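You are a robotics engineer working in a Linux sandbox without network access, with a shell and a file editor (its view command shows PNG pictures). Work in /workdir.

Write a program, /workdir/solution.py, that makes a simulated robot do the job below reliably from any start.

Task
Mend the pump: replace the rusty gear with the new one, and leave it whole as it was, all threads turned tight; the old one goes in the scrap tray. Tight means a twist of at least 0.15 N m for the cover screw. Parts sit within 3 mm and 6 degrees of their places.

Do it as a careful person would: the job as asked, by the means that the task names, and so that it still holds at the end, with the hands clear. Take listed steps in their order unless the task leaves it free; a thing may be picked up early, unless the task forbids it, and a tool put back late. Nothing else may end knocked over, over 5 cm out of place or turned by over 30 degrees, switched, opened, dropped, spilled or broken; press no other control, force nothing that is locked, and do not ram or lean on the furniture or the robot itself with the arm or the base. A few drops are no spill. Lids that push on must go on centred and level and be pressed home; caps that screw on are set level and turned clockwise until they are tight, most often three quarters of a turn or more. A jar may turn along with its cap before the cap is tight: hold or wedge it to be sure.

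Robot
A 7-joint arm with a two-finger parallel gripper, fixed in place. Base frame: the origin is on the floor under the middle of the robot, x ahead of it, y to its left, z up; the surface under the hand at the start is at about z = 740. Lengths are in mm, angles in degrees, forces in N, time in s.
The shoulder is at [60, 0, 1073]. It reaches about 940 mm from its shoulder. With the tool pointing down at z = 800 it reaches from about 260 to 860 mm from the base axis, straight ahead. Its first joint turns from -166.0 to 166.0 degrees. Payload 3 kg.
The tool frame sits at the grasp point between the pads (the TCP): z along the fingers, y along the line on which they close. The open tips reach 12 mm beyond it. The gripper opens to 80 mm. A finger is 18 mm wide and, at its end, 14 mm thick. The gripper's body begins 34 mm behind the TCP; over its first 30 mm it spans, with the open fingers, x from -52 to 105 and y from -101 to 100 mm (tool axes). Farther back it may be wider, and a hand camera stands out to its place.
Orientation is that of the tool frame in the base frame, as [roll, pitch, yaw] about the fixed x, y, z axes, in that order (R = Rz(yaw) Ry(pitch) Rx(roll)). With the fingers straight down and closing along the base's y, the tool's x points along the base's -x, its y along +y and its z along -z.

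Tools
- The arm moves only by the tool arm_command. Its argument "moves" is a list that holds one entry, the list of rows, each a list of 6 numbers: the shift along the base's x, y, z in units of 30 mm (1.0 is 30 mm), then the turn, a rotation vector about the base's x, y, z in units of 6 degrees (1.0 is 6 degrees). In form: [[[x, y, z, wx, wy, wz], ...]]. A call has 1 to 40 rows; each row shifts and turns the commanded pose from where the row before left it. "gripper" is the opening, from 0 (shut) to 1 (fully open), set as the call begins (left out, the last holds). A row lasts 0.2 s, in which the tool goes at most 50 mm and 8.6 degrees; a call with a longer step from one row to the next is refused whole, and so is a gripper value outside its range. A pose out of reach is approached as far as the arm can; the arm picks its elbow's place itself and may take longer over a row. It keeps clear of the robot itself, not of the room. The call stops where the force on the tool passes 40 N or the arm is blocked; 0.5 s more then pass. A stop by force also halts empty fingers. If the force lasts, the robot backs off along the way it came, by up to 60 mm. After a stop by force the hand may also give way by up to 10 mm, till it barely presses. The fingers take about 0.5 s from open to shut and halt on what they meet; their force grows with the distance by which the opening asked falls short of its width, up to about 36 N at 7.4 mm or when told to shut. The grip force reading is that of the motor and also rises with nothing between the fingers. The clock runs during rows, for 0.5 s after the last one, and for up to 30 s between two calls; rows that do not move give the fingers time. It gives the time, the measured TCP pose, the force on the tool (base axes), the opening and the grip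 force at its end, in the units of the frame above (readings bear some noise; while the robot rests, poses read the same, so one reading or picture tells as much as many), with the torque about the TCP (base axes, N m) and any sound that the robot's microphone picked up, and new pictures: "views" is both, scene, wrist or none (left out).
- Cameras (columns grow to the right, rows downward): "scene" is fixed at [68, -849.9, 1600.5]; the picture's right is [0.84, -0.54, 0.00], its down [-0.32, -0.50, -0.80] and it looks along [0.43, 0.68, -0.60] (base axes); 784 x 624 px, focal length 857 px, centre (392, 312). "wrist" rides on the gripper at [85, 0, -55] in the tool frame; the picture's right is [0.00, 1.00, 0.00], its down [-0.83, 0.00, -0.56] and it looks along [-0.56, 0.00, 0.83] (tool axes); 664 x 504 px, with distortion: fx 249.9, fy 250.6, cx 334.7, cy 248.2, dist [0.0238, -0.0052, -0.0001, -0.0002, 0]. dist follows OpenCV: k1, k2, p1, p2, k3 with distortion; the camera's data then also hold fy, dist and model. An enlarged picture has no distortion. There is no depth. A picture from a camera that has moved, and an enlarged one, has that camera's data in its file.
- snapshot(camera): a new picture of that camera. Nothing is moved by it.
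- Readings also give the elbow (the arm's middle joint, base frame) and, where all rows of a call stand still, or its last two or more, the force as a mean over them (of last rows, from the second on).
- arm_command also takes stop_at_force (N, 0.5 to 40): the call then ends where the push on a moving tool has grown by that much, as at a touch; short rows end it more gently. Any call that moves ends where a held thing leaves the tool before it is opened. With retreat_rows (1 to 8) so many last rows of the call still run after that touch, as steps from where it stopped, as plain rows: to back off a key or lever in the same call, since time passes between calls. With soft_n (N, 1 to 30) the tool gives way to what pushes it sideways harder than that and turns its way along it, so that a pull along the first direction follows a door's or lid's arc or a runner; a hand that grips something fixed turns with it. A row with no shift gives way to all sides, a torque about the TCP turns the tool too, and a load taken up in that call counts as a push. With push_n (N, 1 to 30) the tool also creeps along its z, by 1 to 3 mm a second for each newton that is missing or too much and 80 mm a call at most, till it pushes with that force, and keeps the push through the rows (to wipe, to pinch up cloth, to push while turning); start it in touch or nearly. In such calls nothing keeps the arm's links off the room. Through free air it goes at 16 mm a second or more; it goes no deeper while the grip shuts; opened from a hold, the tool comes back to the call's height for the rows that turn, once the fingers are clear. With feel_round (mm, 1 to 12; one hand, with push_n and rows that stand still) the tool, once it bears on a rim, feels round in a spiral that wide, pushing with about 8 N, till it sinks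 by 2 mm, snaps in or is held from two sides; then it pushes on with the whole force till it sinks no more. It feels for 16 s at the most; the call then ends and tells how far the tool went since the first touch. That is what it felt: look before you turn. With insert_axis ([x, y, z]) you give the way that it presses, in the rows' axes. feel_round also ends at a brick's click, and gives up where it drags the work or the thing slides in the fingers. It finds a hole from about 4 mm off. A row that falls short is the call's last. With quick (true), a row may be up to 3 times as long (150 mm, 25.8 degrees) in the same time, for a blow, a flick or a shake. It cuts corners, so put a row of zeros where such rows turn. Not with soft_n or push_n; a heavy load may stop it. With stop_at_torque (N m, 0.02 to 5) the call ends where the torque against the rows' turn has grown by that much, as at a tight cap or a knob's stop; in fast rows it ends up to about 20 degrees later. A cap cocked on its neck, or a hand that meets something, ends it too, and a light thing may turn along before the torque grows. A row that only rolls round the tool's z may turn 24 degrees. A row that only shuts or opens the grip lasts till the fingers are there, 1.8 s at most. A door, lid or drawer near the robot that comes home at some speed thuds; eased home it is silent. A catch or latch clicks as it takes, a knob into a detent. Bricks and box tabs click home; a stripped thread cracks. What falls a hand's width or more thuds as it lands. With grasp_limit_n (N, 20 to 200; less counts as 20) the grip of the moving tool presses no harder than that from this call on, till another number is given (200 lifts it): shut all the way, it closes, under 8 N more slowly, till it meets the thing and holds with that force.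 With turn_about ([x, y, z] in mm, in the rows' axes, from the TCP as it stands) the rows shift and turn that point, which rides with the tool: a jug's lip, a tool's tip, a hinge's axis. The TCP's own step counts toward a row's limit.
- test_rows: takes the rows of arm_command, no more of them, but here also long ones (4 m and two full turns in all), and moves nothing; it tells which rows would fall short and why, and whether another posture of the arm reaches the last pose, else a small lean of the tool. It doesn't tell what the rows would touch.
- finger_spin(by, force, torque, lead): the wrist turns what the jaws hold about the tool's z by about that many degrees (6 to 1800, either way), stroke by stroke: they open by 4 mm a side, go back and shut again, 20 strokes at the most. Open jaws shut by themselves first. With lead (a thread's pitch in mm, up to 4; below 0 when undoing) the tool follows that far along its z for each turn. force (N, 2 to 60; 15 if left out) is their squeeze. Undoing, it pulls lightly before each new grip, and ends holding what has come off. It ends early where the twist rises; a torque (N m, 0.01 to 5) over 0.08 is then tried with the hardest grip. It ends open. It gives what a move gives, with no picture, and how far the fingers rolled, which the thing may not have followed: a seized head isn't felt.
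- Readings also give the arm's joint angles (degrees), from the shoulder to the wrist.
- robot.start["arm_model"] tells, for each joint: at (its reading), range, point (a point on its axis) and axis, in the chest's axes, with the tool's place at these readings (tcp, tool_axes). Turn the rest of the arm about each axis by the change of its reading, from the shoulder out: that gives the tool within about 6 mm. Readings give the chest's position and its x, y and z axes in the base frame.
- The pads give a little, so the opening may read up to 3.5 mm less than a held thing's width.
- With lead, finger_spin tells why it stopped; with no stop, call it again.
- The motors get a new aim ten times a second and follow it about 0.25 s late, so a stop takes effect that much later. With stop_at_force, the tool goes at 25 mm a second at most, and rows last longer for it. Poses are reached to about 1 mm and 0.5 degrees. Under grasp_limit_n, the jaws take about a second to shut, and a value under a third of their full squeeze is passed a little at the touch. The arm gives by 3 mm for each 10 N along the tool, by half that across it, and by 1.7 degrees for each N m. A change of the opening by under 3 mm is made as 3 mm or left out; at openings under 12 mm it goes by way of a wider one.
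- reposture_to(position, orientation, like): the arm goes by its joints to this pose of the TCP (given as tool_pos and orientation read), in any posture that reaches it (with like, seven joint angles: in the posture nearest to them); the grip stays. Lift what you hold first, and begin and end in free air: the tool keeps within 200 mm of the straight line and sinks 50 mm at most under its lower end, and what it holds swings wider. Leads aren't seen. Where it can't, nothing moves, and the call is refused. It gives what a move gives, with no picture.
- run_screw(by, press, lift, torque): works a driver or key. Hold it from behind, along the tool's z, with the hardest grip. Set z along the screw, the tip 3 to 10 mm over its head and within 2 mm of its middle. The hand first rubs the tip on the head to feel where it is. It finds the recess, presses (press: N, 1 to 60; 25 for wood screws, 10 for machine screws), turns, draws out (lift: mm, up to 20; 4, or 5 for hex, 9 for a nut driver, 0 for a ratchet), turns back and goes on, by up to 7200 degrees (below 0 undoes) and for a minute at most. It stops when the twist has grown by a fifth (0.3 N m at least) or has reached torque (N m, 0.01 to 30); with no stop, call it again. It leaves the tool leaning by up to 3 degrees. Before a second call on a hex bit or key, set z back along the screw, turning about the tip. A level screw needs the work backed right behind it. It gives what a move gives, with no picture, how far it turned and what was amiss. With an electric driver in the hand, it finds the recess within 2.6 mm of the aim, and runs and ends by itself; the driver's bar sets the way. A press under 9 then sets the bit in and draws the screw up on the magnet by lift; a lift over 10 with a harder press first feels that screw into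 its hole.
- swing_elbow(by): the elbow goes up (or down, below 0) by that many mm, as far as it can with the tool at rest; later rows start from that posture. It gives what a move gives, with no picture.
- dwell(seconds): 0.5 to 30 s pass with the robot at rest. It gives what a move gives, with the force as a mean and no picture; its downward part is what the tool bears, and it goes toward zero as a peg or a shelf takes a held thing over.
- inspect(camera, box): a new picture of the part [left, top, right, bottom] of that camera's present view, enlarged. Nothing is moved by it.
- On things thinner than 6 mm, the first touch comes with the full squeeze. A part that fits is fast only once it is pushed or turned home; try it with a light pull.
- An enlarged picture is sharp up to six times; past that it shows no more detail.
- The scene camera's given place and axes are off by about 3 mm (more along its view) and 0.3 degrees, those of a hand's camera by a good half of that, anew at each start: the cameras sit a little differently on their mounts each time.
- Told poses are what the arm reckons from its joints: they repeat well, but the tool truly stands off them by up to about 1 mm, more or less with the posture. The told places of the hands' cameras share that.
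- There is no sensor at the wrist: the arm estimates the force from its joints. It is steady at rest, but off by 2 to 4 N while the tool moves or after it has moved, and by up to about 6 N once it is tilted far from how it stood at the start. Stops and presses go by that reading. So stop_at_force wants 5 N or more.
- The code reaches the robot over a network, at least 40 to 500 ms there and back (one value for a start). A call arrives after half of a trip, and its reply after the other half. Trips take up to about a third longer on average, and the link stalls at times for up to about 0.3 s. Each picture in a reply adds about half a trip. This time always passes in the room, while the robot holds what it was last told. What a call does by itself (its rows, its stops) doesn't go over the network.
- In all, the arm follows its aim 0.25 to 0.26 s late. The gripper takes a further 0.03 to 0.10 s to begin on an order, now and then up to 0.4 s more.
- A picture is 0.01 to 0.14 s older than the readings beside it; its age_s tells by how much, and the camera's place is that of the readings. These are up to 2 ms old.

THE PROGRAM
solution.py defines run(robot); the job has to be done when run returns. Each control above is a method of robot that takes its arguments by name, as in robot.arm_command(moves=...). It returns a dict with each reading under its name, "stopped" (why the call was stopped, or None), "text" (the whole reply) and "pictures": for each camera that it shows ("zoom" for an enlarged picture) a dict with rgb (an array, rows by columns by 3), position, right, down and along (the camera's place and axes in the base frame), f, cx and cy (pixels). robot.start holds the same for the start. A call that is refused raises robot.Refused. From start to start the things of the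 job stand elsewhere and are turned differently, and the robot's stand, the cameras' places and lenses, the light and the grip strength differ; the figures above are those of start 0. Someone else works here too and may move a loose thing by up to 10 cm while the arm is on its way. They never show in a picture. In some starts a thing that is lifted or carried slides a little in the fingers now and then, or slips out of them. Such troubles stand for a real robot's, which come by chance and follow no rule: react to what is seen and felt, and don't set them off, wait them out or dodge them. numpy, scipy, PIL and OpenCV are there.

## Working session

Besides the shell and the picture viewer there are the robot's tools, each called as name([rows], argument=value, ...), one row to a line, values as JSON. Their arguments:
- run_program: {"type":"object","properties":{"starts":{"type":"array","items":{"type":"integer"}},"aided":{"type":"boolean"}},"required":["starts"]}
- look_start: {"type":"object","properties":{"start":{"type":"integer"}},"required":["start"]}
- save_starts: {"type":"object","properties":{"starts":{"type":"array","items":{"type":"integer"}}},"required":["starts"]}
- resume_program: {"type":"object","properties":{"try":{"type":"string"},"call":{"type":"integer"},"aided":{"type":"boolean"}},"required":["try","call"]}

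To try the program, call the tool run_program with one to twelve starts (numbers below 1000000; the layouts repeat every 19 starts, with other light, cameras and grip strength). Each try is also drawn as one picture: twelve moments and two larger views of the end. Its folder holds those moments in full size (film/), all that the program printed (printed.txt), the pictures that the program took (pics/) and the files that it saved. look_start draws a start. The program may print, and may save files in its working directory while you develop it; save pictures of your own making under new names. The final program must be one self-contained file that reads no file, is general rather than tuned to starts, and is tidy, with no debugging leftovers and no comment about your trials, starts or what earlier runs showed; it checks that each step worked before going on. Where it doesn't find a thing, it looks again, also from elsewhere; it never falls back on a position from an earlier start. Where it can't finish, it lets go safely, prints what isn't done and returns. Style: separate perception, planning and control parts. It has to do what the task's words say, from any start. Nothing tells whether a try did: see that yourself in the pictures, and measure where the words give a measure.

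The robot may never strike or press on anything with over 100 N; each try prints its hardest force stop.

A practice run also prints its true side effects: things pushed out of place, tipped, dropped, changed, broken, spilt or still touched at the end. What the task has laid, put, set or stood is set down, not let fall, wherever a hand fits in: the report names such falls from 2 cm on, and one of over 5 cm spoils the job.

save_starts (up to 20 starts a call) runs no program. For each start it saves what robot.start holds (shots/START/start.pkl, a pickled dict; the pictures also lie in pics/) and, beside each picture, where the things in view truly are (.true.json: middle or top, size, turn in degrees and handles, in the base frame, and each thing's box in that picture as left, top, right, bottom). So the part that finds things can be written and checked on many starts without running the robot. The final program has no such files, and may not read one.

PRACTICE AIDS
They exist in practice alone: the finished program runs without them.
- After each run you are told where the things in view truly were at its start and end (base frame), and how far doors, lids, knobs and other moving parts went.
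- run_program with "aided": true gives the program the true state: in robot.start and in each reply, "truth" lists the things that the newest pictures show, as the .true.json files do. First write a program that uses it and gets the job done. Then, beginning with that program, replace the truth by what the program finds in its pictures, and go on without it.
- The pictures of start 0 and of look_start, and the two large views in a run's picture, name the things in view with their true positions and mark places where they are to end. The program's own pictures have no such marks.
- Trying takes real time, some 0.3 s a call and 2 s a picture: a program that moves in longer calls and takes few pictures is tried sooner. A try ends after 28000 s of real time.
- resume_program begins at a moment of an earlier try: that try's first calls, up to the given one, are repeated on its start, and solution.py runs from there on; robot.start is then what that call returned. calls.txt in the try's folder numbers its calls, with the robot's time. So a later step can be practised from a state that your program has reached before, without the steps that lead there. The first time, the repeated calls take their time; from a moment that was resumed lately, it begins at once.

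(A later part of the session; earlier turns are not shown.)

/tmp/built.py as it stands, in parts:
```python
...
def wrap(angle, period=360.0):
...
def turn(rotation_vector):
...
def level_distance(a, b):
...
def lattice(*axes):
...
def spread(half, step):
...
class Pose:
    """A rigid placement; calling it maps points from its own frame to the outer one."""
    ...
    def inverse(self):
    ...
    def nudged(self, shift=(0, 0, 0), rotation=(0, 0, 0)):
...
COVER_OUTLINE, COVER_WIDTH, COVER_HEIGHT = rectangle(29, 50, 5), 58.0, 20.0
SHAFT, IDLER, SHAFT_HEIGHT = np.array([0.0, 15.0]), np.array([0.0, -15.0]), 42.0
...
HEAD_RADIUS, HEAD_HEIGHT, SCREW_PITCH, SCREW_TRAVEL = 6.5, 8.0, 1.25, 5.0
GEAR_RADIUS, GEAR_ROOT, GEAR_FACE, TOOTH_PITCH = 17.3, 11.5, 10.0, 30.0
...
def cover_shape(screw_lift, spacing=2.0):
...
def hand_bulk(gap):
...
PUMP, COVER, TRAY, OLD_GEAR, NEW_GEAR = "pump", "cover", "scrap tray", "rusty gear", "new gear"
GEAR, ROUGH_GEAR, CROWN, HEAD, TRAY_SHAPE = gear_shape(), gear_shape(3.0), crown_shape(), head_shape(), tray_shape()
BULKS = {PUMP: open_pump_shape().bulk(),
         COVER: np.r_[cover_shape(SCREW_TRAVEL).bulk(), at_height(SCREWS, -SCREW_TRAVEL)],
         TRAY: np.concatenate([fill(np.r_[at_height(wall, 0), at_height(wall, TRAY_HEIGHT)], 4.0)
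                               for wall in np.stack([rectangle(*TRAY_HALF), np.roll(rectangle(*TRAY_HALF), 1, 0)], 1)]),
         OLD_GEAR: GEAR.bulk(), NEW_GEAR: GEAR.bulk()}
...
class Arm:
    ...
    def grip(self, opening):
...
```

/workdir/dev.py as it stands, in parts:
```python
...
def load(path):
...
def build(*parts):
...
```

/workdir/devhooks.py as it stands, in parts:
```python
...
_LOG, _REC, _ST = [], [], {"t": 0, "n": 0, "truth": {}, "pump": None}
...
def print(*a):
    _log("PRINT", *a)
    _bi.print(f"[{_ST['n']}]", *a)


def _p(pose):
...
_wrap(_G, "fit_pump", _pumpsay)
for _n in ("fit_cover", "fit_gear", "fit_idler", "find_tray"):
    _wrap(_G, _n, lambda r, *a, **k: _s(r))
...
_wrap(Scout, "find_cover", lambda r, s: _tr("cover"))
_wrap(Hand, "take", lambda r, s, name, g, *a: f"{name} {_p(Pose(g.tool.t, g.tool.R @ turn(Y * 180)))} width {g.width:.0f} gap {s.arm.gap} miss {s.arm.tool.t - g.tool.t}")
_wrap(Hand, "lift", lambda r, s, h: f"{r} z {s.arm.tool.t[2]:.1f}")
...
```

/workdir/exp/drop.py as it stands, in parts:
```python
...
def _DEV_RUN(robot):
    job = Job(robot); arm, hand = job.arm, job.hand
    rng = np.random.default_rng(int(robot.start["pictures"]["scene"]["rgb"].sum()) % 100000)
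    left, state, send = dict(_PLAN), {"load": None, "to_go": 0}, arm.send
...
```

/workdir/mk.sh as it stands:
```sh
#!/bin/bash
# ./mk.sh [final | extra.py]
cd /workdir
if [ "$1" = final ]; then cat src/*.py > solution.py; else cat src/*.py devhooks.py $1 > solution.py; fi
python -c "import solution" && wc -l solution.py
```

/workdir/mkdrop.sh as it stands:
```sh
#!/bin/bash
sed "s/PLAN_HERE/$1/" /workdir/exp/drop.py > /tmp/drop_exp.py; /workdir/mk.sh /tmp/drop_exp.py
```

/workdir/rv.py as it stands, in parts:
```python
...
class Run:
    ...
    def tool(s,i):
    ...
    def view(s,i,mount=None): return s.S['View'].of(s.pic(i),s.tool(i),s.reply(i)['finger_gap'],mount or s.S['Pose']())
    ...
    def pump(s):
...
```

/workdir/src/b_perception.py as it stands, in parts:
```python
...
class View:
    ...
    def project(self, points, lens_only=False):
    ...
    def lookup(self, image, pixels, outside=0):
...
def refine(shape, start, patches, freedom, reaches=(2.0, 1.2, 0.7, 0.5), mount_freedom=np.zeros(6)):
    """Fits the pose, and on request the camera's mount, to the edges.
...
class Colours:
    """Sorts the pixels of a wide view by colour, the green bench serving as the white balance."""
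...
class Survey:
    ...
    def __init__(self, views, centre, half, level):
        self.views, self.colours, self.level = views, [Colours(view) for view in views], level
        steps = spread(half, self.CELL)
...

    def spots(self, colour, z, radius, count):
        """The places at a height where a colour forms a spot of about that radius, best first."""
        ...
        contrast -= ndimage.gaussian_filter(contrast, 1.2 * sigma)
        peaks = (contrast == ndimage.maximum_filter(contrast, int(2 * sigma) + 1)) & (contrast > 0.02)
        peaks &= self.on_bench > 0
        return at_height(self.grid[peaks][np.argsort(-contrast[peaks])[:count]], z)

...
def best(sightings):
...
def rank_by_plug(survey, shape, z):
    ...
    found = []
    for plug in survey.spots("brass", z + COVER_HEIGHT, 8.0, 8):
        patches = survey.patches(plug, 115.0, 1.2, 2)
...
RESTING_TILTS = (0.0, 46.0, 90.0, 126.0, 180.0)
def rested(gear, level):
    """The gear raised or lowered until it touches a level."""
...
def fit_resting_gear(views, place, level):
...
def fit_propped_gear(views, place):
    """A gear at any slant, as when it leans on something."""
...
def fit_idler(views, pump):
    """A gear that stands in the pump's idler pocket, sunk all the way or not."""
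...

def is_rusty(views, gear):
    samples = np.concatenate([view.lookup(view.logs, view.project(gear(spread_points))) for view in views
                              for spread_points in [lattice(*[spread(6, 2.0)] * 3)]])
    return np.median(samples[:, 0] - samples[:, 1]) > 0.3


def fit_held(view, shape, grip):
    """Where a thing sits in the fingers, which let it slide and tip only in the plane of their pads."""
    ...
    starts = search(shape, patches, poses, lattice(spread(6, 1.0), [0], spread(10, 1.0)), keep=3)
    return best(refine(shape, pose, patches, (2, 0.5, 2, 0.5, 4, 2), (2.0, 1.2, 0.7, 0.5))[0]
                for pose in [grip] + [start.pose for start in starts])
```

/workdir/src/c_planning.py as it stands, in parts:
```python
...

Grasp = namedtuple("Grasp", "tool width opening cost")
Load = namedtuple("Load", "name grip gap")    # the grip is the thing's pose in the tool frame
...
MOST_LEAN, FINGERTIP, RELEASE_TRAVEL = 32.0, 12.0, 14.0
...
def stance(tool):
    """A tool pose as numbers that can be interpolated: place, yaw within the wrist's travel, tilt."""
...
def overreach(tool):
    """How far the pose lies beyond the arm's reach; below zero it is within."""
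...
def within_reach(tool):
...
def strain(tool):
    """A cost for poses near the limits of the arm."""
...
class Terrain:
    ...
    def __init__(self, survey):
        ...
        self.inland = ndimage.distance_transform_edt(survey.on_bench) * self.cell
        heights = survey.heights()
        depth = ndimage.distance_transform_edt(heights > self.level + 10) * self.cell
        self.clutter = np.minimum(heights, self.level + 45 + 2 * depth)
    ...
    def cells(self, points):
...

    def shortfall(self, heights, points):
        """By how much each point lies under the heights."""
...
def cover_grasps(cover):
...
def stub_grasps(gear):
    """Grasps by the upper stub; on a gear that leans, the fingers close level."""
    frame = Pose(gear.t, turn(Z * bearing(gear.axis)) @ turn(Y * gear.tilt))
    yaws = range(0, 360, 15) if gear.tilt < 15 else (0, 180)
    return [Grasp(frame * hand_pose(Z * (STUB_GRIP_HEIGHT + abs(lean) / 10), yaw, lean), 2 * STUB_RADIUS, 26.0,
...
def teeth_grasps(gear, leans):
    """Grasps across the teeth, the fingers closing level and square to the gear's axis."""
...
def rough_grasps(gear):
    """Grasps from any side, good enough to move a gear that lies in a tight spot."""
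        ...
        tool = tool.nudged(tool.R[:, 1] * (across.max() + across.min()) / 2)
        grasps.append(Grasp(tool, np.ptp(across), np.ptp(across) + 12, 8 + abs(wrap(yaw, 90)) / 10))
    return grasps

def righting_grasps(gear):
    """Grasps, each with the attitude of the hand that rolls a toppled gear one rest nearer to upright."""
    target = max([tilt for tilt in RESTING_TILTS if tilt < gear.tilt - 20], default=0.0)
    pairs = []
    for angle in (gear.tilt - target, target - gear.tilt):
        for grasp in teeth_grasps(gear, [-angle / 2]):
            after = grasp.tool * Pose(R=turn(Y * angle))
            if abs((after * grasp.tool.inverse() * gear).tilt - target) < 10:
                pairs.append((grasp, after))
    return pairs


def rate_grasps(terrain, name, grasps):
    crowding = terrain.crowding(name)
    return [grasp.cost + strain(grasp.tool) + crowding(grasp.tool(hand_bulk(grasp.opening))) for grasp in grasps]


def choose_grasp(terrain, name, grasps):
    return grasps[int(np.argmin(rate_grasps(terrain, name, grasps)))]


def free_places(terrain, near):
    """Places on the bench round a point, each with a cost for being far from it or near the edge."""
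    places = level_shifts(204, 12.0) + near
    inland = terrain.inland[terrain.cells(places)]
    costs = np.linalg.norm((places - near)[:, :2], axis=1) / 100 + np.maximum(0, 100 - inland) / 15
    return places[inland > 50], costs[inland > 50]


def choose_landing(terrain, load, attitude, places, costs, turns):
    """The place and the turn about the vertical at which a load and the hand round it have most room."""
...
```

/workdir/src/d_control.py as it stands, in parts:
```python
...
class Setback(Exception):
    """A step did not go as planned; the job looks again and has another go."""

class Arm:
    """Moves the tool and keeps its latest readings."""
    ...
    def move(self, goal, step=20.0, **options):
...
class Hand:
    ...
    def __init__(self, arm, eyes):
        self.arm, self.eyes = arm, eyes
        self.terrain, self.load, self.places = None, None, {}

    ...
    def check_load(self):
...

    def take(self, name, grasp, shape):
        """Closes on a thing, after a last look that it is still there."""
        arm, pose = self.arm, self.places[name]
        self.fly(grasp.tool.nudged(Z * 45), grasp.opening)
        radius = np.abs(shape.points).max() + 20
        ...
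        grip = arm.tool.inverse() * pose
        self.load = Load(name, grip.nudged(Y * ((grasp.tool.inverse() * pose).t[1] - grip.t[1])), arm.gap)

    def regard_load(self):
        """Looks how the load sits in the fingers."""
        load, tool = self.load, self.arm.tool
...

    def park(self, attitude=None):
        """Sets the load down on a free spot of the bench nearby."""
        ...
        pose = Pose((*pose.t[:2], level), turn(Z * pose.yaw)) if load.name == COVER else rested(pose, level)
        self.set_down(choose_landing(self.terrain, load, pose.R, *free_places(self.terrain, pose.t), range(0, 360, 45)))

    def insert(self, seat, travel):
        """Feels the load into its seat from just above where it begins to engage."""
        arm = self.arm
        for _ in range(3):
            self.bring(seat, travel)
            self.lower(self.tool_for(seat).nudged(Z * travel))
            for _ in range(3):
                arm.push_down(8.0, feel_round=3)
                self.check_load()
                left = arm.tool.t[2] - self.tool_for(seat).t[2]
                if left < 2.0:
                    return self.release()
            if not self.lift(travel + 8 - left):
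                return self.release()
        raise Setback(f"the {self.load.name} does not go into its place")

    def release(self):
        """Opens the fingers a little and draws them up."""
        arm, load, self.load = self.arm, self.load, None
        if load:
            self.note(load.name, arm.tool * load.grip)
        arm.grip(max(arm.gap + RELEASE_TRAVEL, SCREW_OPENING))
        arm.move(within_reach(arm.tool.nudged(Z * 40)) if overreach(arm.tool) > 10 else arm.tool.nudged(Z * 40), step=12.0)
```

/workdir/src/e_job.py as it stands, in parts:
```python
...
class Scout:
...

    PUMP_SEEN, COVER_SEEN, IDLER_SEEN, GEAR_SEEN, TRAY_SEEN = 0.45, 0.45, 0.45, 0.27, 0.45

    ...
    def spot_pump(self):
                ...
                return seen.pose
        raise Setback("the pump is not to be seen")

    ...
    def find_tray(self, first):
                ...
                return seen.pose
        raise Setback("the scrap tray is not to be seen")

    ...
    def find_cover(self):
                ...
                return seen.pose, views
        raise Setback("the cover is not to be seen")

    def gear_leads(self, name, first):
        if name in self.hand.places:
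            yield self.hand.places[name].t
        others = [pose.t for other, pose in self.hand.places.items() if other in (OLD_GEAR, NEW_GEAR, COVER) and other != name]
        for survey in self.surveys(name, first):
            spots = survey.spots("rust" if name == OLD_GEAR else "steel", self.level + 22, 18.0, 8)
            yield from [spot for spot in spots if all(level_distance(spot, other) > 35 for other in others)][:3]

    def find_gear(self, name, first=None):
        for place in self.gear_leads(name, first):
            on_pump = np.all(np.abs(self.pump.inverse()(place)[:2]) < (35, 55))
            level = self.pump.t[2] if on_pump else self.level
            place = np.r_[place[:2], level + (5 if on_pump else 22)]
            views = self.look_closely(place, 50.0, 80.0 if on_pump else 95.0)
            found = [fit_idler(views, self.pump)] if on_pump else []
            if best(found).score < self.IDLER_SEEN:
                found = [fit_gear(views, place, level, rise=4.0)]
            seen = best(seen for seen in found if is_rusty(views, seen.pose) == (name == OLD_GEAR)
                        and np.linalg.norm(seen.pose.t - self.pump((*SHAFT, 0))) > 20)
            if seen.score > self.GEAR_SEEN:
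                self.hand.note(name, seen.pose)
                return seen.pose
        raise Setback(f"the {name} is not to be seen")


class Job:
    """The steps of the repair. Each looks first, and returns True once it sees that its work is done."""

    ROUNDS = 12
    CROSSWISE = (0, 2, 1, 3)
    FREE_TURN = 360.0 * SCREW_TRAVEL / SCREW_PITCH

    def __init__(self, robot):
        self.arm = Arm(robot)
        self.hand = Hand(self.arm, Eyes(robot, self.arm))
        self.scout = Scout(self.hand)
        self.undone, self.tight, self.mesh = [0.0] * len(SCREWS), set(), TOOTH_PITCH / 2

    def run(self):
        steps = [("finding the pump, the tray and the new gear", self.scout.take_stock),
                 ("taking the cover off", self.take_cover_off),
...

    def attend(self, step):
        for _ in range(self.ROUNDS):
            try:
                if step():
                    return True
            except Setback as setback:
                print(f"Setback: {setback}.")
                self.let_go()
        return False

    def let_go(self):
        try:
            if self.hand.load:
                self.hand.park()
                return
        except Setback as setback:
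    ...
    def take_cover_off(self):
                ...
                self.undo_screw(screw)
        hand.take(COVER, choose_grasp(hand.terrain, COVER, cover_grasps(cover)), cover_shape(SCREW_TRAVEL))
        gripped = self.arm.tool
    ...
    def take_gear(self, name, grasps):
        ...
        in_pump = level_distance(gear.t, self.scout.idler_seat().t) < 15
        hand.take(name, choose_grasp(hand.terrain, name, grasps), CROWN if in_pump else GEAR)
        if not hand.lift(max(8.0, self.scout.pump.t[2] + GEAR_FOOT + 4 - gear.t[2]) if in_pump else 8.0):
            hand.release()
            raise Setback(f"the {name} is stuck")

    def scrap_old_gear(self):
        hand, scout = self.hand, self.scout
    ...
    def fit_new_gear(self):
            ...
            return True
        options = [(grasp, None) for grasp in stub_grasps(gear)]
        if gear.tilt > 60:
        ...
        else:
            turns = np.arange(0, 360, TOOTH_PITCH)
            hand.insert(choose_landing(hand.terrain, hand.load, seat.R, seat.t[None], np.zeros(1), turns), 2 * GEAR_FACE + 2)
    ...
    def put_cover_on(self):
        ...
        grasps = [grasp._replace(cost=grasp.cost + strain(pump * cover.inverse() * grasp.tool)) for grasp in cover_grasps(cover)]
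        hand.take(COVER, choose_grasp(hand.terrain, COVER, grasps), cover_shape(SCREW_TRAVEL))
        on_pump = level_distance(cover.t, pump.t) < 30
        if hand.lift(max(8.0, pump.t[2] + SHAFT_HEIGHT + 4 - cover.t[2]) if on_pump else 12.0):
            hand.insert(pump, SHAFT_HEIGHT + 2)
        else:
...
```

```bash
cd /workdir && export OMP_NUM_THREADS=1 OPENBLAS_NUM_THREADS=1 && python - <<'E'
def edit(p,*pairs):
    s=open(p).read()
    for a,b in pairs:
        if isinstance(a,tuple):
            i=s.index(a[0]); j=s.index(a[1],i) if a[1] else len(s); s=s[:i]+b+s[j:]
        else:
            assert s.count(a)==1,(a,s.count(a)); s=s.replace(a,b)
    open(p,'w').write(s)
open('edit.py','w').write('''def edit(p,*pairs):
    s=open(p).read()
    for a,b in pairs:
        if isinstance(a,tuple):
            i=s.index(a[0]); j=s.index(a[1],i) if a[1] else len(s); s=s[:i]+b+s[j:]
        else:
            assert s.count(a)==1,(a,s.count(a)); s=s.replace(a,b)
    open(p,'w').write(s)
''')
edit('src/b_perception.py',
 ("def spots(self, colour, z, radius, count):","def spots(self, colour, z, radius, least):"),
 ("(contrast > 0.02)","(contrast > least)"),
 ("np.argsort(-contrast[peaks])[:count]]","np.argsort(-contrast[peaks])]"),
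 ('survey.spots("brass", z + COVER_HEIGHT, 8.0, 8)','survey.spots("brass", z + COVER_HEIGHT, 8.0, 0.02)[:8]'),
 (("def is_rusty(","def fit_held("),'''def is_rusty(views, gear):
    core = gear(lattice(*[spread(6, 2.0)] * 3))
    samples = np.concatenate([view.lookup(view.logs, view.project(core)) for view in views])
    return np.median(samples[:, 0] - samples[:, 1]) > 0.3


'''),
 (("    return best(refine(shape, pose, patches, (2, 0.5",None),'''    slid = best(refine(shape, start.pose, patches, (2, 0.5, 2, 0.5, 4, 2))[0] for start in starts)
    stayed = refine(shape, grip, patches, (0.7, 0.5, 0.7, 0.5, 1, 1), (1.2, 0.7, 0.5))[0]
    return slid if slid.score > stayed.score + 0.06 else stayed
'''))
edit('src/c_planning.py',
 ('''        heights = survey.heights()
''','''        nearest_inland = ndimage.distance_transform_edt(self.inland < 20, return_indices=True)[1]
        heights = survey.heights()[tuple(nearest_inland)]
'''),
 ('''    def shortfall(self''','''    def is_open(self, place):
        """Whether a lost gear could lie at the place, with nothing tall there."""
        cell = self.cells(place)
        covered = any(self.things[name][cell] > self.level for name in (PUMP, COVER))
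        return self.inland[cell] > 10 and self.clutter[cell] < self.level + 65 and not covered

    def shortfall(self'''),
 (("def righting_grasps(","def free_places("),'''def righting_grasps(gear):
    """Grasps with which the hand can roll a toppled gear one rest nearer to upright."""
    target = max(tilt for tilt in RESTING_TILTS if tilt < gear.tilt - 10)
    grasps = []
    for angle in (gear.tilt - target, target - gear.tilt):
        for grasp in teeth_grasps(gear, [np.clip(-angle / 2, -22, 27) if angle > 0 else np.clip(-angle / 2, -22, 27)]):
            after = grasp.tool * Pose(R=turn(Y * angle))
            if abs((after * grasp.tool.inverse() * gear).tilt - target) < 10:
                grasps.append(grasp._replace(parked=after.R))
    return grasps


def useful_grasps(gear):
    """Grasps that bring the new gear nearer to the pump: by the stub if it can be had, else to right it."""
    return stub_grasps(gear) if gear.tilt < 56 else righting_grasps(gear)


def choose_grasp(terrain, name, grasps, failed):
    """The grasp with most room, unlike the tool poses that have failed before."""
    crowding = terrain.crowding(name)

    def cost(grasp):
        repeats = sum(np.linalg.norm(stance(grasp.tool) - stance(tool)) < 12 for tool in failed)
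        return grasp.cost + 15 * repeats + strain(grasp.tool) + crowding(grasp.tool(hand_bulk(grasp.opening)))
    return min(grasps, key=cost)


'''),
 (("def choose_landing(",None),'''def choose_landing(terrain, load, attitude, places, costs, turns, regrasps=None):
    """The place and the turn about the vertical that leave most room for a load and the hand round it.

    Where `regrasps` gives the grasps that are wanted next, there has to be room for one of them too.
    """
    crowding, options = terrain.crowding(load.name), []

    def tightness(points):
        return crowding(places[:, None] + points[::2])

    for angle in turns:
        pose = Pose(R=turn(Z * angle) @ attitude)
        holding = Grasp(pose * load.grip.inverse(), load.gap, load.gap + RELEASE_TRAVEL, abs(wrap(angle)) / 360)
        first = costs + holding.cost + tightness(pose(BULKS[load.name])) + tightness(holding.tool(hand_bulk(holding.opening)))
        later = [grasp for grasp in regrasps(pose) if grasp.tool.tilt > 180 - MOST_LEAN] if regrasps else []
        for grasp in later or [holding]:
            totals = first + (grasp.cost + tightness(grasp.tool(hand_bulk(grasp.opening))) if later else 0)
            for index in np.argsort(totals)[:40]:
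                strains = strain(holding.tool.nudged(places[index])) + strain(grasp.tool.nudged(places[index]))
                options.append((totals[index] + strains, pose.nudged(places[index])))
    return min(options, key=lambda option: option[0])[1]
'''),
 ('Grasp = namedtuple("Grasp", "tool width opening cost")','''# `parked` is the hand's attitude for setting the thing down again, where a grasp serves only for that.
Grasp = namedtuple("Grasp", "tool width opening cost parked", defaults=[None])'''),
 ("8 + abs(wrap(yaw, 90)) / 10))","8 + abs(wrap(yaw, 90)) / 10, tool.R))"),
 ("[np.clip(-angle / 2, -22, 27) if angle > 0 else np.clip(-angle / 2, -22, 27)]","[-angle / 2]"),
)
E
python - <<'E'
import dev, numpy as np
np.set_printoptions(precision=1,suppress=True)
S=dev.build('a','b','c'); globals().update(S)
for t in (46,90,126,180,70,110,150):
    g=rested(Pose((500,100,0),turn(Y*t)),740)
    for q in useful_grasps(g):
        if q.tool.tilt<180-MOST_LEAN or q.opening==42 or t==180 and abs(stance(q.tool)[3])>40: continue
        low=q.tool(hand_bulk(q.opening)); body=low[hand_bulk(q.opening)[:,2]<-33]
        s=f"t{t} stance {stance(q.tool)[2:]} cam/body low {body[:,2].min()-740:.0f} tip {low[:,2].min()-740:.1f}"
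        if q.parked is not None:
            G=q.tool.inverse()*g; a=rested(Pose((500,100,0),q.parked@G.R),740); T=a*G.inverse(); low=T(hand_bulk(q.opening))
            s+=f" -> t{a.tilt:.0f} body low {low[hand_bulk(q.opening)[:,2]<-33][:,2].min()-740:.0f} tip {low[:,2].min()-740:.1f}"
        print(s)
E
```

```text
t46 stance [777.6   0.    0.   24. ] cam/body low 61 tip 23.0
t46 stance [777.6 180.   -0.   24. ] cam/body low 37 tip 23.0
t90 stance [759.3 180.    0.   22. ] cam/body low 23 tip 4.8 -> t46 body low 45 tip 6.3
t90 stance [759.3   0.    0.   22. ] cam/body low 44 tip 4.8 -> t46 body low 25 tip 6.3
t126 stance [761.9 180.    0.   18. ] cam/body low 34 tip 7.7 -> t90 body low 45 tip 4.7
t126 stance [761.9   0.    0.   18. ] cam/body low 48 tip 7.7 -> t90 body low 31 tip 4.7
t180 stance [768.   0.   0. -27.] cam/body low 22 tip 13.2 -> t126 body low 43 tip 6.3
t180 stance [768.   30.   13.5 -23.4] cam/body low 22 tip 13.2 -> t126 body low 43 tip 6.3
t180 stance [768.  -30.  -13.5 -23.4] cam/body low 22 tip 13.2 -> t126 body low 43 tip 6.3
t180 stance [768.   0.   0.  27.] cam/body low 50 tip 13.2 -> t126 body low 15 tip 6.3
t180 stance [768.   30.  -13.5  23.4] cam/body low 50 tip 13.2 -> t126 body low 15 tip 6.3
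t180 stance [768.  -30.   13.5  23.4] cam/body low 50 tip 13.2 -> t126 body low 15 tip 6.3
t70 stance [761.7 180.    0.   12. ] cam/body low 46 tip 8.1 -> t46 body low 51 tip 7.6
t70 stance [761.7   0.    0.   12. ] cam/body low 51 tip 8.1 -> t46 body low 45 tip 7.6
t110 stance [761.7 180.    0.   10. ] cam/body low 50 tip 8.3 -> t90 body low 49 tip 5.8
t110 stance [761.7   0.    0.   10. ] cam/body low 52 tip 8.3 -> t90 body low 47 tip 5.8
t150 stance [767. 180.   0.  12.] cam/body low 51 tip 13.4 -> t126 body low 51 tip 8.1
t150 stance [767.   0.   0.  12.] cam/body low 56 tip 13.4 -> t126 body low 46 tip 8.1
```

```bash
cd /workdir && export OMP_NUM_THREADS=1 OPENBLAS_NUM_THREADS=1 && python - <<'E'
from edit import edit
edit('src/c_planning.py',
 ('''    """Grasps by the upper stub; on a gear that leans, the fingers close level."""''','''    """Grasps by the upper stub; on a gear that leans far, the fingers close level."""'''),
 ("yaws = range(0, 360, 15) if gear.tilt < 15 else (0, 180)","yaws = range(0, 360, 15 if gear.tilt < 30 else 180)"),
)
edit('src/d_control.py',
 ('''class Arm:''','''class Missing(Setback):
    """A thing was sought all round and not found."""


class Arm:'''),
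 ("self.terrain, self.load, self.places = None, None, {}","self.terrain, self.load, self.places, self.failed_grasps = None, None, {}, []"),
 (('    def take(self, name, grasp, shape):','        self.fly(grasp.tool.nudged(Z * 45)'),'''    def take(self, name, grasps, shape):
        """Closes on a thing with the best of the grasps, after a last look that it is still there."""
        arm, pose = self.arm, self.places[name]
        grasp = choose_grasp(self.terrain, name, grasps, self.failed_grasps)
        self.failed_grasps.append(grasp.tool)
'''),
 ('''        self.load = Load(name, grip.nudged(Y * ((grasp.tool.inverse() * pose).t[1] - grip.t[1])), arm.gap)
''','''        self.load = Load(name, grip.nudged(Y * ((grasp.tool.inverse() * pose).t[1] - grip.t[1])), arm.gap)
        self.failed_grasps.clear()
        return grasp
'''),
 ("def park(self, attitude=None):","def park(self, attitude=None, regrasps=None):"),
 ("        self.set_down(choose_landing(self.terrain, load, pose.R, *free_places(self.terrain, pose.t), range(0, 360, 45)))",
  "        places, costs = free_places(self.terrain, pose.t)\n        self.set_down(choose_landing(self.terrain, load, pose.R, places, costs, range(0, 360, 45), regrasps))"),
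 (("    def insert(self","    def release("),'''    def insert(self, seat, travel):
        """Feels the load into its seat from just above where it begins to engage."""
        arm = self.arm
        for _ in range(3):
            self.bring(seat, travel)
            above = self.tool_for(seat).nudged(Z * travel)
            if not arm.feel_to(above):
                arm.settle(above)
            for _ in range(3):
                self.check_load()
                arm.push_down(8.0, feel_round=3)
                left = arm.tool.t[2] - self.tool_for(seat).t[2]
                if left < 2.0:
                    break
            self.check_load()
            if left < 6.0 or not self.lift(travel + 8 - left):
                self.release()
                return
        raise Setback(f"the {self.load.name} does not go into its place")

'''),
 (("        arm.move(within_reach(arm.tool.nudged(Z * 40)) if",None),'''        above = arm.tool.nudged(Z * 40)
        arm.move(within_reach(above) if overreach(arm.tool) > 10 else above, step=12.0)
'''))
edit('src/e_job.py',
 ("PUMP_SEEN, COVER_SEEN, IDLER_SEEN, GEAR_SEEN, TRAY_SEEN = 0.45, 0.45, 0.45, 0.27, 0.45","SURE, LIKELY = 0.45, 0.3    # scores of sightings"),
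 (("    def gear_leads(","class Job:"),'''    def gear_leads(self, name, first):
        """Places where a gear may be, the likeliest first."""
        places, seat = self.hand.places, self.idler_seat().t
        if name in places:
            yield places[name].t
            if level_distance(places[name].t, seat) < 50:
                yield seat
        for count, survey in enumerate(self.surveys(name, first)):
            spots = survey.spots("rust" if name == OLD_GEAR else "steel", self.level + 20, 18.0, 0.33)
            yield from [spot for spot in spots if self.hand.terrain.is_open(spot)
                        and level_distance(spot, survey.centre) < 340][:2]
            if count == 1:
                yield seat
                yield from self.pump([(0, y, 0) for y in (-38, 38, -68, 68)])

    def examine(self, place):
        """The gear that shows best in close views of a place, and those views."""
        if np.all(np.abs(self.pump.inverse()(place)[:2]) < (33, 54)):
            place = np.r_[place[:2], self.pump.t[2] + 12]
            views = self.look_closely(place, 55.0, 75.0)
            seen = fit_idler(views, self.pump)
        else:
            place = np.r_[place[:2], self.level + 26]
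            views = self.look_closely(place, 55.0, 90.0)
            seen = fit_resting_gear(views, place, self.level)
        return seen if seen.score > self.SURE else best([seen, fit_propped_gear(views, place)]), views

    def find_gear(self, name, first=None):
        examined = []
        for place in self.gear_leads(name, first):
            if all(level_distance(place, other) > 8 for other in examined):
                examined.append(place)
                seen, views = self.examine(place)
                is_drive_gear = level_distance(seen.pose.t, self.pump((*SHAFT, 0))) < 8
                if seen.score > self.LIKELY and not is_drive_gear and is_rusty(views, seen.pose) == (name == OLD_GEAR):
                    self.hand.note(name, seen.pose)
                    return seen.pose
        raise Missing(f"the {name} is not to be seen")


'''),
 (("    def attend(","    def let_go("),'''    def attend(self, step):
        searches = 0
        for _ in range(self.ROUNDS):
            try:
                if step():
                    return True
            except Setback as setback:
                print(f"Setback: {setback}.")
                self.let_go()
                searches += isinstance(setback, Missing)
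                if searches == self.SEARCHES:
                    break
        return False

'''),
 ("ROUNDS = 12","ROUNDS, SEARCHES = 16, 2"),
 ("hand.take(COVER, choose_grasp(hand.terrain, COVER, cover_grasps(cover)), cover_shape(SCREW_TRAVEL))","hand.take(COVER, cover_grasps(cover), cover_shape(SCREW_TRAVEL))"),
 ("hand.take(COVER, choose_grasp(hand.terrain, COVER, grasps), cover_shape(SCREW_TRAVEL))","hand.take(COVER, grasps, cover_shape(SCREW_TRAVEL))"),
 ("        hand.take(name, choose_grasp(hand.terrain, name, grasps), CROWN if in_pump else GEAR)","        grasp = hand.take(name, grasps, CROWN if in_pump and gear.tilt < 25 else GEAR)"),
 ('''            raise Setback(f"the {name} is stuck")
''','''            raise Setback(f"the {name} is stuck")
        return grasp
'''),
 (("        options = [(grasp, None)","        else:\n            turns"),'''        grasp = self.take_gear(NEW_GEAR, useful_grasps(gear) + rough_grasps(gear))
        if grasp.parked is not None:
            hand.park(grasp.parked, useful_grasps)
'''),
)
s=open('src/e_job.py').read()
for n in ('PUMP','COVER','TRAY'): s=s.replace(f"self.{n}_SEEN","self.SURE")
s=s.replace('raise Setback("the pump is not to be seen")','raise Missing("the pump is not to be seen")').replace('raise Setback("the scrap tray is not to be seen")','raise Missing("the scrap tray is not to be seen")').replace('raise Setback("the cover is not to be seen")','raise Missing("the cover is not to be seen")')
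open('src/e_job.py','w').write(s)
edit('src/b_perception.py',("        self.views, self.colours, self.level = views, [Colours(view) for view in views], level","        self.views, self.colours = views, [Colours(view) for view in views]\n        self.centre, self.level = centre, level"))
edit('devhooks.py',('("fit_cover", "fit_gear", "fit_idler", "find_tray")','("fit_cover", "fit_resting_gear", "fit_propped_gear", "fit_idler", "find_tray")'),
 ('lambda r, s, name, g, *a: f"{name} {_p(Pose(g.tool.t, g.tool.R @ turn(Y * 180)))} width {g.width:.0f} gap {s.arm.gap} miss {s.arm.tool.t - g.tool.t}"','lambda g, s, name, *a: f"{name} {_p(Pose(g.tool.t, g.tool.R @ turn(Y * 180)))} width {g.width:.0f} gap {s.arm.gap} cost {g.cost:.1f}"'))
E
grep -n "rate_grasps\|choose_grasp" src/*.py
```

```text
src/c_planning.py:206:def choose_grasp(terrain, name, grasps, failed):
src/d_control.py:163:        grasp = choose_grasp(self.terrain, name, grasps, self.failed_grasps)
```

```bash
cd /workdir && export OMP_NUM_THREADS=1 OPENBLAS_NUM_THREADS=1 && python - <<'E'
from edit import edit
edit('src/d_control.py',
 ('''    def insert(self, seat, travel):
        """Feels the load into its seat from just above where it begins to engage."""
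        arm = self.arm
        for _ in range(3):
''','''    def insert(self, seats, travel):
        """Feels the load into one of the seats, from just above where it begins to engage."""
        arm = self.arm
        for seat in seats:
'''))
edit('src/e_job.py',
 (("            turns = np.arange(0, 360, TOOTH_PITCH)","        return False\n\n    def put_cover_on"),'''            seat = choose_landing(hand.terrain, hand.load, seat.R, seat.t[None], np.zeros(1), np.arange(0, 360, TOOTH_PITCH))
            hand.insert([seat.nudged(rotation=Z * phase) for phase in (0, 10, -10)], 2 * GEAR_FACE + 2)
'''),
 ("hand.insert(pump, SHAFT_HEIGHT + 2)","hand.insert([pump] * 3, SHAFT_HEIGHT + 2)"))
edit('devhooks.py',('''    _bi.print(f"[{_ST['n']}]", *a)''','''    if not a[0].startswith("Setback"):
        _bi.print(f"[{_ST['n']}]", *a, sum("PRINT Setback" in l for l in _LOG), "setbacks")'''))
edit('exp/drop.py',("% 100000)","% 100000 + 1)"))
E
cat > lg.sh <<'E'
#!/bin/bash
# lg.sh RUN from to [grep]
awk -F'[][ ]' -v a=$2 -v b=$3 '$2>=a && $2<=b' /workdir/runs/$1/log.txt | grep -v "====\|-> Setback\|choose_landing" | sed 's/stop: stopped in row [0-9]*: the force on the tool changed.*ro F/touch F/; s/stop: stopped in row [0-9]*: it sank.*o F/sank F/; s/stop: stopped in row [0-9]*: the force on the tool passed its limit at/LIMIT/; s/(the readings.* F/F/; s/ [0-9]*s\]/]/; s/([0-9]*c)//' | tr -s ' ' | grep "${4:-.}" | cut -c1-${5:-140}
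E
chmod +x lg.sh; ./mkdrop.sh "{OLD_GEAR: (1, 200), NEW_GEAR: (1, 240)}"
```

```text
1692 solution.py
```

run_program(starts=[70,72,73,74,75,76,77,79,80,81], aided=true)

```text
start 70: the program ran to its end; ended at 718 s after 348 calls; force stops 1, the hardest at 40 N; side effects: none; picture: runs/024_start70/film.png
truly, at the start (base frame, mm): drive gear middle [278.0, 511.0, 795.0], turned -45.0 degrees; new gear middle [455.0, 481.0, 764.0], turned 171.0 degrees; pump cover middle [289.0, 501.0, 800.0], turned -45.0 degrees; cover screw middle [247.0, 515.0, 801.0], turned -45.0 degrees; cover screw middle [274.0, 542.0, 801.0], turned -45.0 degrees; cover screw middle [303.0, 460.0, 801.0], turned -45.0 degrees; cover screw middle [330.0, 486.0, 801.0], turned -45.0 degrees; pump scrap top [430.0, 260.0, 744.0], turned -45.0 degrees; scrap tray middle [430.0, 260.0, 752.0], turned -45.0 degrees; leaflet middle [556.0, 662.0, 873.0], turned -29.0 degrees
truly, at the end (base frame, mm): drive gear middle [278.0, 511.0, 795.0], turned -44.0 degrees; pump cover middle [289.0, 500.0, 800.0], turned -45.0 degrees; cover screw middle [247.0, 515.0, 806.0], turned 72.0 degrees; cover screw middle [274.0, 542.0, 806.0], turned 70.0 degrees; cover screw middle [303.0, 460.0, 806.0], turned -131.0 degrees; cover screw middle [330.0, 486.0, 806.0], turned -136.0 degrees; rusty gear middle [430.0, 261.0, 768.0], turned -29.0 degrees; pump scrap top [430.0, 260.0, 744.0], turned -45.0 degrees; leaflet middle [556.0, 662.0, 873.0], turned -29.0 degrees; scrap tray middle [430.0, 260.0, 752.0], turned -45.0 degrees; yellow hex key middle [-1.0, 720.0, 805.0], turned -45.0 degrees; die spring middle [243.0, 822.0, 765.0], turned -39.0 degrees
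[348] The pump is mended. 2 setbacks

start 72: the program ran to its end; ended at 609 s after 289 calls; force stops 1, the hardest at 40 N; side effects: none; picture: runs/024_start72/film.png
truly, at the start (base frame, mm): drive gear middle [608.0, 65.0, 795.0], turned -90.0 degrees; new gear middle [738.0, -167.0, 764.0], turned -43.0 degrees; pump cover middle [608.0, 50.0, 800.0], turned -90.0 degrees; cover screw middle [589.0, 89.0, 801.0], turned -90.0 degrees; cover screw middle [627.0, 89.0, 801.0], turned -90.0 degrees; cover screw middle [589.0, 11.0, 801.0], turned -90.0 degrees; cover screw middle [627.0, 11.0, 801.0], turned -90.0 degrees; pump scrap top [538.0, -220.0, 744.0], turned -90.0 degrees; yellow hex key middle [558.0, 410.0, 805.0], turned -90.0 degrees
truly, at the end (base frame, mm): drive gear middle [608.0, 65.0, 795.0], turned -89.0 degrees; pump cover middle [608.0, 50.0, 800.0], turned -89.0 degrees; cover screw middle [589.0, 89.0, 806.0], turned 52.0 degrees; cover screw middle [627.0, 89.0, 806.0], turned 13.0 degrees; cover screw middle [589.0, 11.0, 806.0], turned -77.0 degrees; cover screw middle [627.0, 11.0, 806.0], turned -52.0 degrees; rusty gear middle [535.0, -201.0, 761.0], turned 124.0 degrees; pump scrap top [538.0, -220.0, 744.0], turned -90.0 degrees; leaflet middle [916.0, -49.0, 873.0], turned -93.0 degrees; scrap tray middle [538.0, -220.0, 752.0], turned -90.0 degrees; yellow hex key middle [558.0, 410.0, 805.0], turned -90.0 degrees; die spring middle [803.0, 310.0, 765.0], turned -84.0 degrees
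[289] The pump is mended. 2 setbacks

start 73: the program ran to its end; ended at 1071 s after 475 calls; force stops 2, the hardest at 40 N; side effects: none; picture: runs/024_start73/film.png
truly, at the start (base frame, mm): drive gear middle [455.0, 476.0, 795.0], turned -45.0 degrees; new gear middle [585.0, 352.0, 764.0], turned 176.0 degrees; pump cover middle [465.0, 465.0, 800.0], turned -45.0 degrees; cover screw middle [424.0, 479.0, 801.0], turned -45.0 degrees; cover screw middle [451.0, 506.0, 801.0], turned -45.0 degrees; cover screw middle [479.0, 424.0, 801.0], turned -45.0 degrees; cover screw middle [506.0, 451.0, 801.0], turned -45.0 degrees; pump scrap top [607.0, 225.0, 744.0], turned -45.0 degrees; yellow hex key middle [175.0, 684.0, 805.0], turned -45.0 degrees
truly, at the end (base frame, mm): drive gear middle [455.0, 476.0, 795.0], turned -48.0 degrees; new gear middle [585.0, 352.0, 764.0], turned 176.0 degrees; pump cover middle [333.0, 453.0, 750.0], turned -46.0 degrees; cover screw middle [292.0, 468.0, 756.0], turned 67.0 degrees; cover screw middle [319.0, 495.0, 756.0], turned 60.0 degrees; cover screw middle [347.0, 412.0, 756.0], turned -38.0 degrees; cover screw middle [375.0, 439.0, 756.0], turned -36.0 degrees; rusty gear middle [477.0, 455.0, 796.0], turned -40.0 degrees; pump scrap top [607.0, 225.0, 744.0], turned -45.0 degrees; leaflet middle [742.0, 619.0, 873.0], turned -49.0 degrees; scrap tray middle [607.0, 225.0, 752.0], turned -45.0 degrees; yellow hex key middle [175.0, 684.0, 805.0], turned -45.0 degrees; die spring middle [419.0, 787.0, 765.0], turned -39.0 degrees
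[475] Not done: putting the rusty gear in the scrap tray; fitting the new gear; putting the cover on; tightening the screws 16 setbacks

start 74: the program ran to its end; ended at 1184 s after 505 calls; force stops 6, the hardest at 40 N; side effects: none; picture: runs/024_start74/film.png
truly, at the start (base frame, mm): drive gear middle [419.0, 441.0, 795.0], turned -45.0 degrees; new gear middle [337.0, 453.0, 764.0], turned 50.0 degrees; pump cover middle [430.0, 430.0, 800.0], turned -45.0 degrees; cover screw middle [389.0, 444.0, 801.0], turned -45.0 degrees; cover screw middle [416.0, 471.0, 801.0], turned -45.0 degrees; cover screw middle [444.0, 389.0, 801.0], turned -45.0 degrees; cover screw middle [471.0, 416.0, 801.0], turned -45.0 degrees; pump scrap top [499.0, 279.0, 744.0], turned 102.0 degrees; yellow hex key middle [140.0, 649.0, 805.0], turned -45.0 degrees
truly, at the end (base frame, mm): drive gear middle [419.0, 441.0, 795.0], turned -44.0 degrees; new gear middle [439.0, 420.0, 796.0], turned -142.0 degrees; pump cover middle [550.0, 466.0, 750.0], turned 1.0 degrees; cover screw middle [512.0, 446.0, 756.0], turned 115.0 degrees; cover screw middle [511.0, 484.0, 756.0], turned 113.0 degrees; cover screw middle [590.0, 447.0, 756.0], turned 11.0 degrees; cover screw middle [589.0, 485.0, 756.0], turned 7.0 degrees; rusty gear middle [496.0, 281.0, 764.0], turned 13.0 degrees; pump scrap top [499.0, 279.0, 744.0], turned 102.0 degrees; scrap tray middle [499.0, 279.0, 752.0], turned 102.0 degrees; leaflet middle [731.0, 576.0, 873.0], turned -41.0 degrees; yellow hex key middle [140.0, 649.0, 805.0], turned -45.0 degrees; die spring middle [384.0, 752.0, 765.0], turned -39.0 degrees
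[505] Not done: fitting the new gear; putting the cover on; tightening the screws 19 setbacks

start 75: the program ran to its end; ended at 766 s after 366 calls; force stops 0; side effects: none; picture: runs/024_start75/film.png
truly, at the start (base frame, mm): drive gear middle [419.0, 653.0, 795.0], turned -45.0 degrees; new gear middle [408.0, 534.0, 764.0], turned 38.0 degrees; pump cover middle [430.0, 642.0, 800.0], turned -45.0 degrees; cover screw middle [389.0, 656.0, 801.0], turned -45.0 degrees; cover screw middle [416.0, 683.0, 801.0], turned -45.0 degrees; cover screw middle [444.0, 601.0, 801.0], turned -45.0 degrees; cover screw middle [471.0, 628.0, 801.0], turned -45.0 degrees; pump scrap top [520.0, 502.0, 744.0], turned 133.0 degrees
truly, at the end (base frame, mm): drive gear middle [419.0, 653.0, 795.0], turned -44.0 degrees; pump cover middle [430.0, 642.0, 800.0], turned -45.0 degrees; cover screw middle [389.0, 656.0, 806.0], turned 69.0 degrees; cover screw middle [416.0, 683.0, 806.0], turned 71.0 degrees; cover screw middle [444.0, 601.0, 806.0], turned -130.0 degrees; cover screw middle [471.0, 628.0, 806.0], turned -112.0 degrees; rusty gear middle [536.0, 488.0, 761.0], turned 88.0 degrees; pump scrap top [533.0, 489.0, 744.0], turned 130.0 degrees; scrap tray middle [533.0, 489.0, 752.0], turned 130.0 degrees; leaflet middle [642.0, 850.0, 873.0], turned -61.0 degrees; yellow hex key middle [140.0, 861.0, 805.0], turned -45.0 degrees; die spring middle [384.0, 964.0, 765.0], turned -39.0 degrees
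[366] The pump is mended. 2 setbacks

start 76: the program ran to its end; ended at 769 s after 362 calls; force stops 0; side effects: none; picture: runs/024_start76/film.png
truly, at the start (base frame, mm): drive gear middle [608.0, 65.0, 795.0], turned -90.0 degrees; new gear middle [559.0, -94.0, 764.0], turned 97.0 degrees; pump cover middle [608.0, 50.0, 800.0], turned -90.0 degrees; cover screw middle [589.0, 89.0, 801.0], turned -90.0 degrees; cover screw middle [627.0, 89.0, 801.0], turned -90.0 degrees; cover screw middle [589.0, 11.0, 801.0], turned -90.0 degrees; cover screw middle [627.0, 11.0, 801.0], turned -90.0 degrees; pump scrap top [538.0, -220.0, 744.0], turned -90.0 degrees; scrap tray middle [538.0, -220.0, 752.0], turned -90.0 degrees
truly, at the end (base frame, mm): drive gear middle [608.0, 65.0, 795.0], turned -90.0 degrees; pump cover middle [608.0, 50.0, 800.0], turned -90.0 degrees; cover screw middle [589.0, 89.0, 806.0], turned 40.0 degrees; cover screw middle [627.0, 89.0, 806.0], turned 16.0 degrees; cover screw middle [589.0, 11.0, 806.0], turned -156.0 degrees; cover screw middle [627.0, 11.0, 806.0], turned -81.0 degrees; rusty gear middle [511.0, -216.0, 761.0], turned 179.0 degrees; pump scrap top [538.0, -220.0, 744.0], turned -90.0 degrees; scrap tray middle [538.0, -220.0, 752.0], turned -90.0 degrees; leaflet middle [945.0, -8.0, 873.0], turned -93.0 degrees; yellow hex key middle [558.0, 410.0, 805.0], turned -90.0 degrees; die spring middle [803.0, 310.0, 765.0], turned -84.0 degrees
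[362] The pump is mended. 2 setbacks

start 77: the program ran to its end; ended at 879 s after 352 calls; force stops 0; side effects: none; picture: runs/024_start77/film.png
truly, at the start (base frame, mm): drive gear middle [349.0, 582.0, 795.0], turned -45.0 degrees; new gear middle [378.0, 445.0, 764.0], turned -81.0 degrees; pump cover middle [359.0, 571.0, 800.0], turned -45.0 degrees; cover screw middle [318.0, 585.0, 801.0], turned -45.0 degrees; cover screw middle [345.0, 612.0, 801.0], turned -45.0 degrees; cover screw middle [373.0, 530.0, 801.0], turned -45.0 degrees; cover screw middle [400.0, 557.0, 801.0], turned -45.0 degrees; pump scrap top [501.0, 331.0, 744.0], turned -45.0 degrees; yellow hex key middle [69.0, 791.0, 805.0], turned -45.0 degrees
truly, at the end (base frame, mm): drive gear middle [348.0, 582.0, 795.0], turned -43.0 degrees; pump cover middle [359.0, 572.0, 800.0], turned -46.0 degrees; cover screw middle [318.0, 585.0, 806.0], turned 42.0 degrees; cover screw middle [345.0, 612.0, 806.0], turned 56.0 degrees; cover screw middle [373.0, 530.0, 806.0], turned -117.0 degrees; cover screw middle [400.0, 557.0, 806.0], turned -41.0 degrees; rusty gear middle [500.0, 331.0, 764.0], turned -19.0 degrees; pump scrap top [501.0, 331.0, 744.0], turned -45.0 degrees; leaflet middle [637.0, 739.0, 873.0], turned -40.0 degrees; scrap tray middle [501.0, 331.0, 752.0], turned -45.0 degrees; yellow hex key middle [69.0, 791.0, 805.0], turned -45.0 degrees; die spring middle [313.0, 893.0, 765.0], turned -39.0 degrees
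[352] The pump is mended. 2 setbacks

start 79: the program ran to its end; ended at 612 s after 296 calls; force stops 0; side effects: none; picture: runs/024_start79/film.png
truly, at the start (base frame, mm): drive gear middle [419.0, 441.0, 795.0], turned -45.0 degrees; new gear middle [539.0, 429.0, 764.0], turned 62.0 degrees; pump cover middle [430.0, 430.0, 800.0], turned -45.0 degrees; cover screw middle [389.0, 444.0, 801.0], turned -45.0 degrees; cover screw middle [416.0, 471.0, 801.0], turned -45.0 degrees; cover screw middle [444.0, 389.0, 801.0], turned -45.0 degrees; cover screw middle [471.0, 416.0, 801.0], turned -45.0 degrees; pump scrap top [529.0, 280.0, 744.0], turned -133.0 degrees; yellow hex key middle [140.0, 649.0, 805.0], turned -45.0 degrees
truly, at the end (base frame, mm): drive gear middle [419.0, 440.0, 795.0], turned -43.0 degrees; pump cover middle [430.0, 430.0, 800.0], turned -45.0 degrees; cover screw middle [389.0, 444.0, 806.0], turned 54.0 degrees; cover screw middle [416.0, 471.0, 806.0], turned 62.0 degrees; cover screw middle [444.0, 389.0, 806.0], turned -113.0 degrees; cover screw middle [471.0, 416.0, 806.0], turned -2.0 degrees; rusty gear middle [547.0, 270.0, 761.0], turned -89.0 degrees; pump scrap top [545.0, 267.0, 744.0], turned -146.0 degrees; leaflet middle [632.0, 548.0, 873.0], turned -46.0 degrees; scrap tray middle [545.0, 267.0, 752.0], turned -146.0 degrees; yellow hex key middle [140.0, 649.0, 805.0], turned -45.0 degrees; die spring middle [384.0, 752.0, 765.0], turned -39.0 degrees
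[296] The pump is mended. 2 setbacks

start 80: the program ran to its end; ended at 977 s after 414 calls; force stops 0; side effects: pump idler on the floor; picture: runs/024_start80/film.png
truly, at the start (base frame, mm): drive gear middle [419.0, 653.0, 795.0], turned -45.0 degrees; new gear middle [394.0, 568.0, 764.0], turned -4.0 degrees; pump cover middle [430.0, 642.0, 800.0], turned -45.0 degrees; cover screw middle [389.0, 656.0, 801.0], turned -45.0 degrees; cover screw middle [416.0, 683.0, 801.0], turned -45.0 degrees; cover screw middle [444.0, 601.0, 801.0], turned -45.0 degrees; cover screw middle [471.0, 628.0, 801.0], turned -45.0 degrees; pump scrap top [550.0, 491.0, 744.0], turned 150.0 degrees
truly, at the end (base frame, mm): drive gear middle [419.0, 653.0, 795.0], turned -45.0 degrees; pump cover middle [298.0, 630.0, 750.0], turned -45.0 degrees; cover screw middle [257.0, 644.0, 756.0], turned 98.0 degrees; cover screw middle [285.0, 672.0, 756.0], turned 50.0 degrees; cover screw middle [313.0, 589.0, 756.0], turned -131.0 degrees; cover screw middle [339.0, 616.0, 756.0], turned -132.0 degrees; rusty gear middle [564.0, 477.0, 761.0], turned 96.0 degrees; pump scrap top [562.0, 478.0, 744.0], turned 146.0 degrees; yellow hex key middle [140.0, 861.0, 805.0], turned -45.0 degrees; die spring middle [384.0, 964.0, 765.0], turned -39.0 degrees; leaflet middle [687.0, 784.0, 873.0], turned -31.0 degrees
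[414] Not done: fitting the new gear; putting the cover on; tightening the screws 4 setbacks

start 81: the program ran to its end; ended at 742 s after 314 calls; force stops 0; side effects: none; picture: runs/024_start81/film.png
truly, at the start (base frame, mm): drive gear middle [419.0, 511.0, 795.0], turned -45.0 degrees; new gear middle [576.0, 521.0, 764.0], turned 10.0 degrees; pump cover middle [430.0, 501.0, 800.0], turned -45.0 degrees; cover screw middle [389.0, 515.0, 801.0], turned -45.0 degrees; cover screw middle [416.0, 542.0, 801.0], turned -45.0 degrees; cover screw middle [444.0, 460.0, 801.0], turned -45.0 degrees; cover screw middle [471.0, 486.0, 801.0], turned -45.0 degrees; pump scrap top [533.0, 355.0, 744.0], turned -134.0 degrees; scrap tray middle [533.0, 355.0, 752.0], turned -134.0 degrees
truly, at the end (base frame, mm): drive gear middle [419.0, 511.0, 795.0], turned -44.0 degrees; pump cover middle [430.0, 500.0, 800.0], turned -45.0 degrees; cover screw middle [389.0, 515.0, 806.0], turned 71.0 degrees; cover screw middle [416.0, 542.0, 806.0], turned 63.0 degrees; cover screw middle [444.0, 460.0, 806.0], turned -37.0 degrees; cover screw middle [471.0, 486.0, 806.0], turned -38.0 degrees; rusty gear middle [531.0, 351.0, 764.0], turned 36.0 degrees; pump scrap top [533.0, 355.0, 744.0], turned -134.0 degrees; scrap tray middle [533.0, 355.0, 752.0], turned -134.0 degrees; leaflet middle [729.0, 649.0, 873.0], turned -57.0 degrees; yellow hex key middle [140.0, 720.0, 805.0], turned -45.0 degrees; die spring middle [384.0, 822.0, 765.0], turned -39.0 degrees
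[314] The pump is mended. 3 setbacks
```

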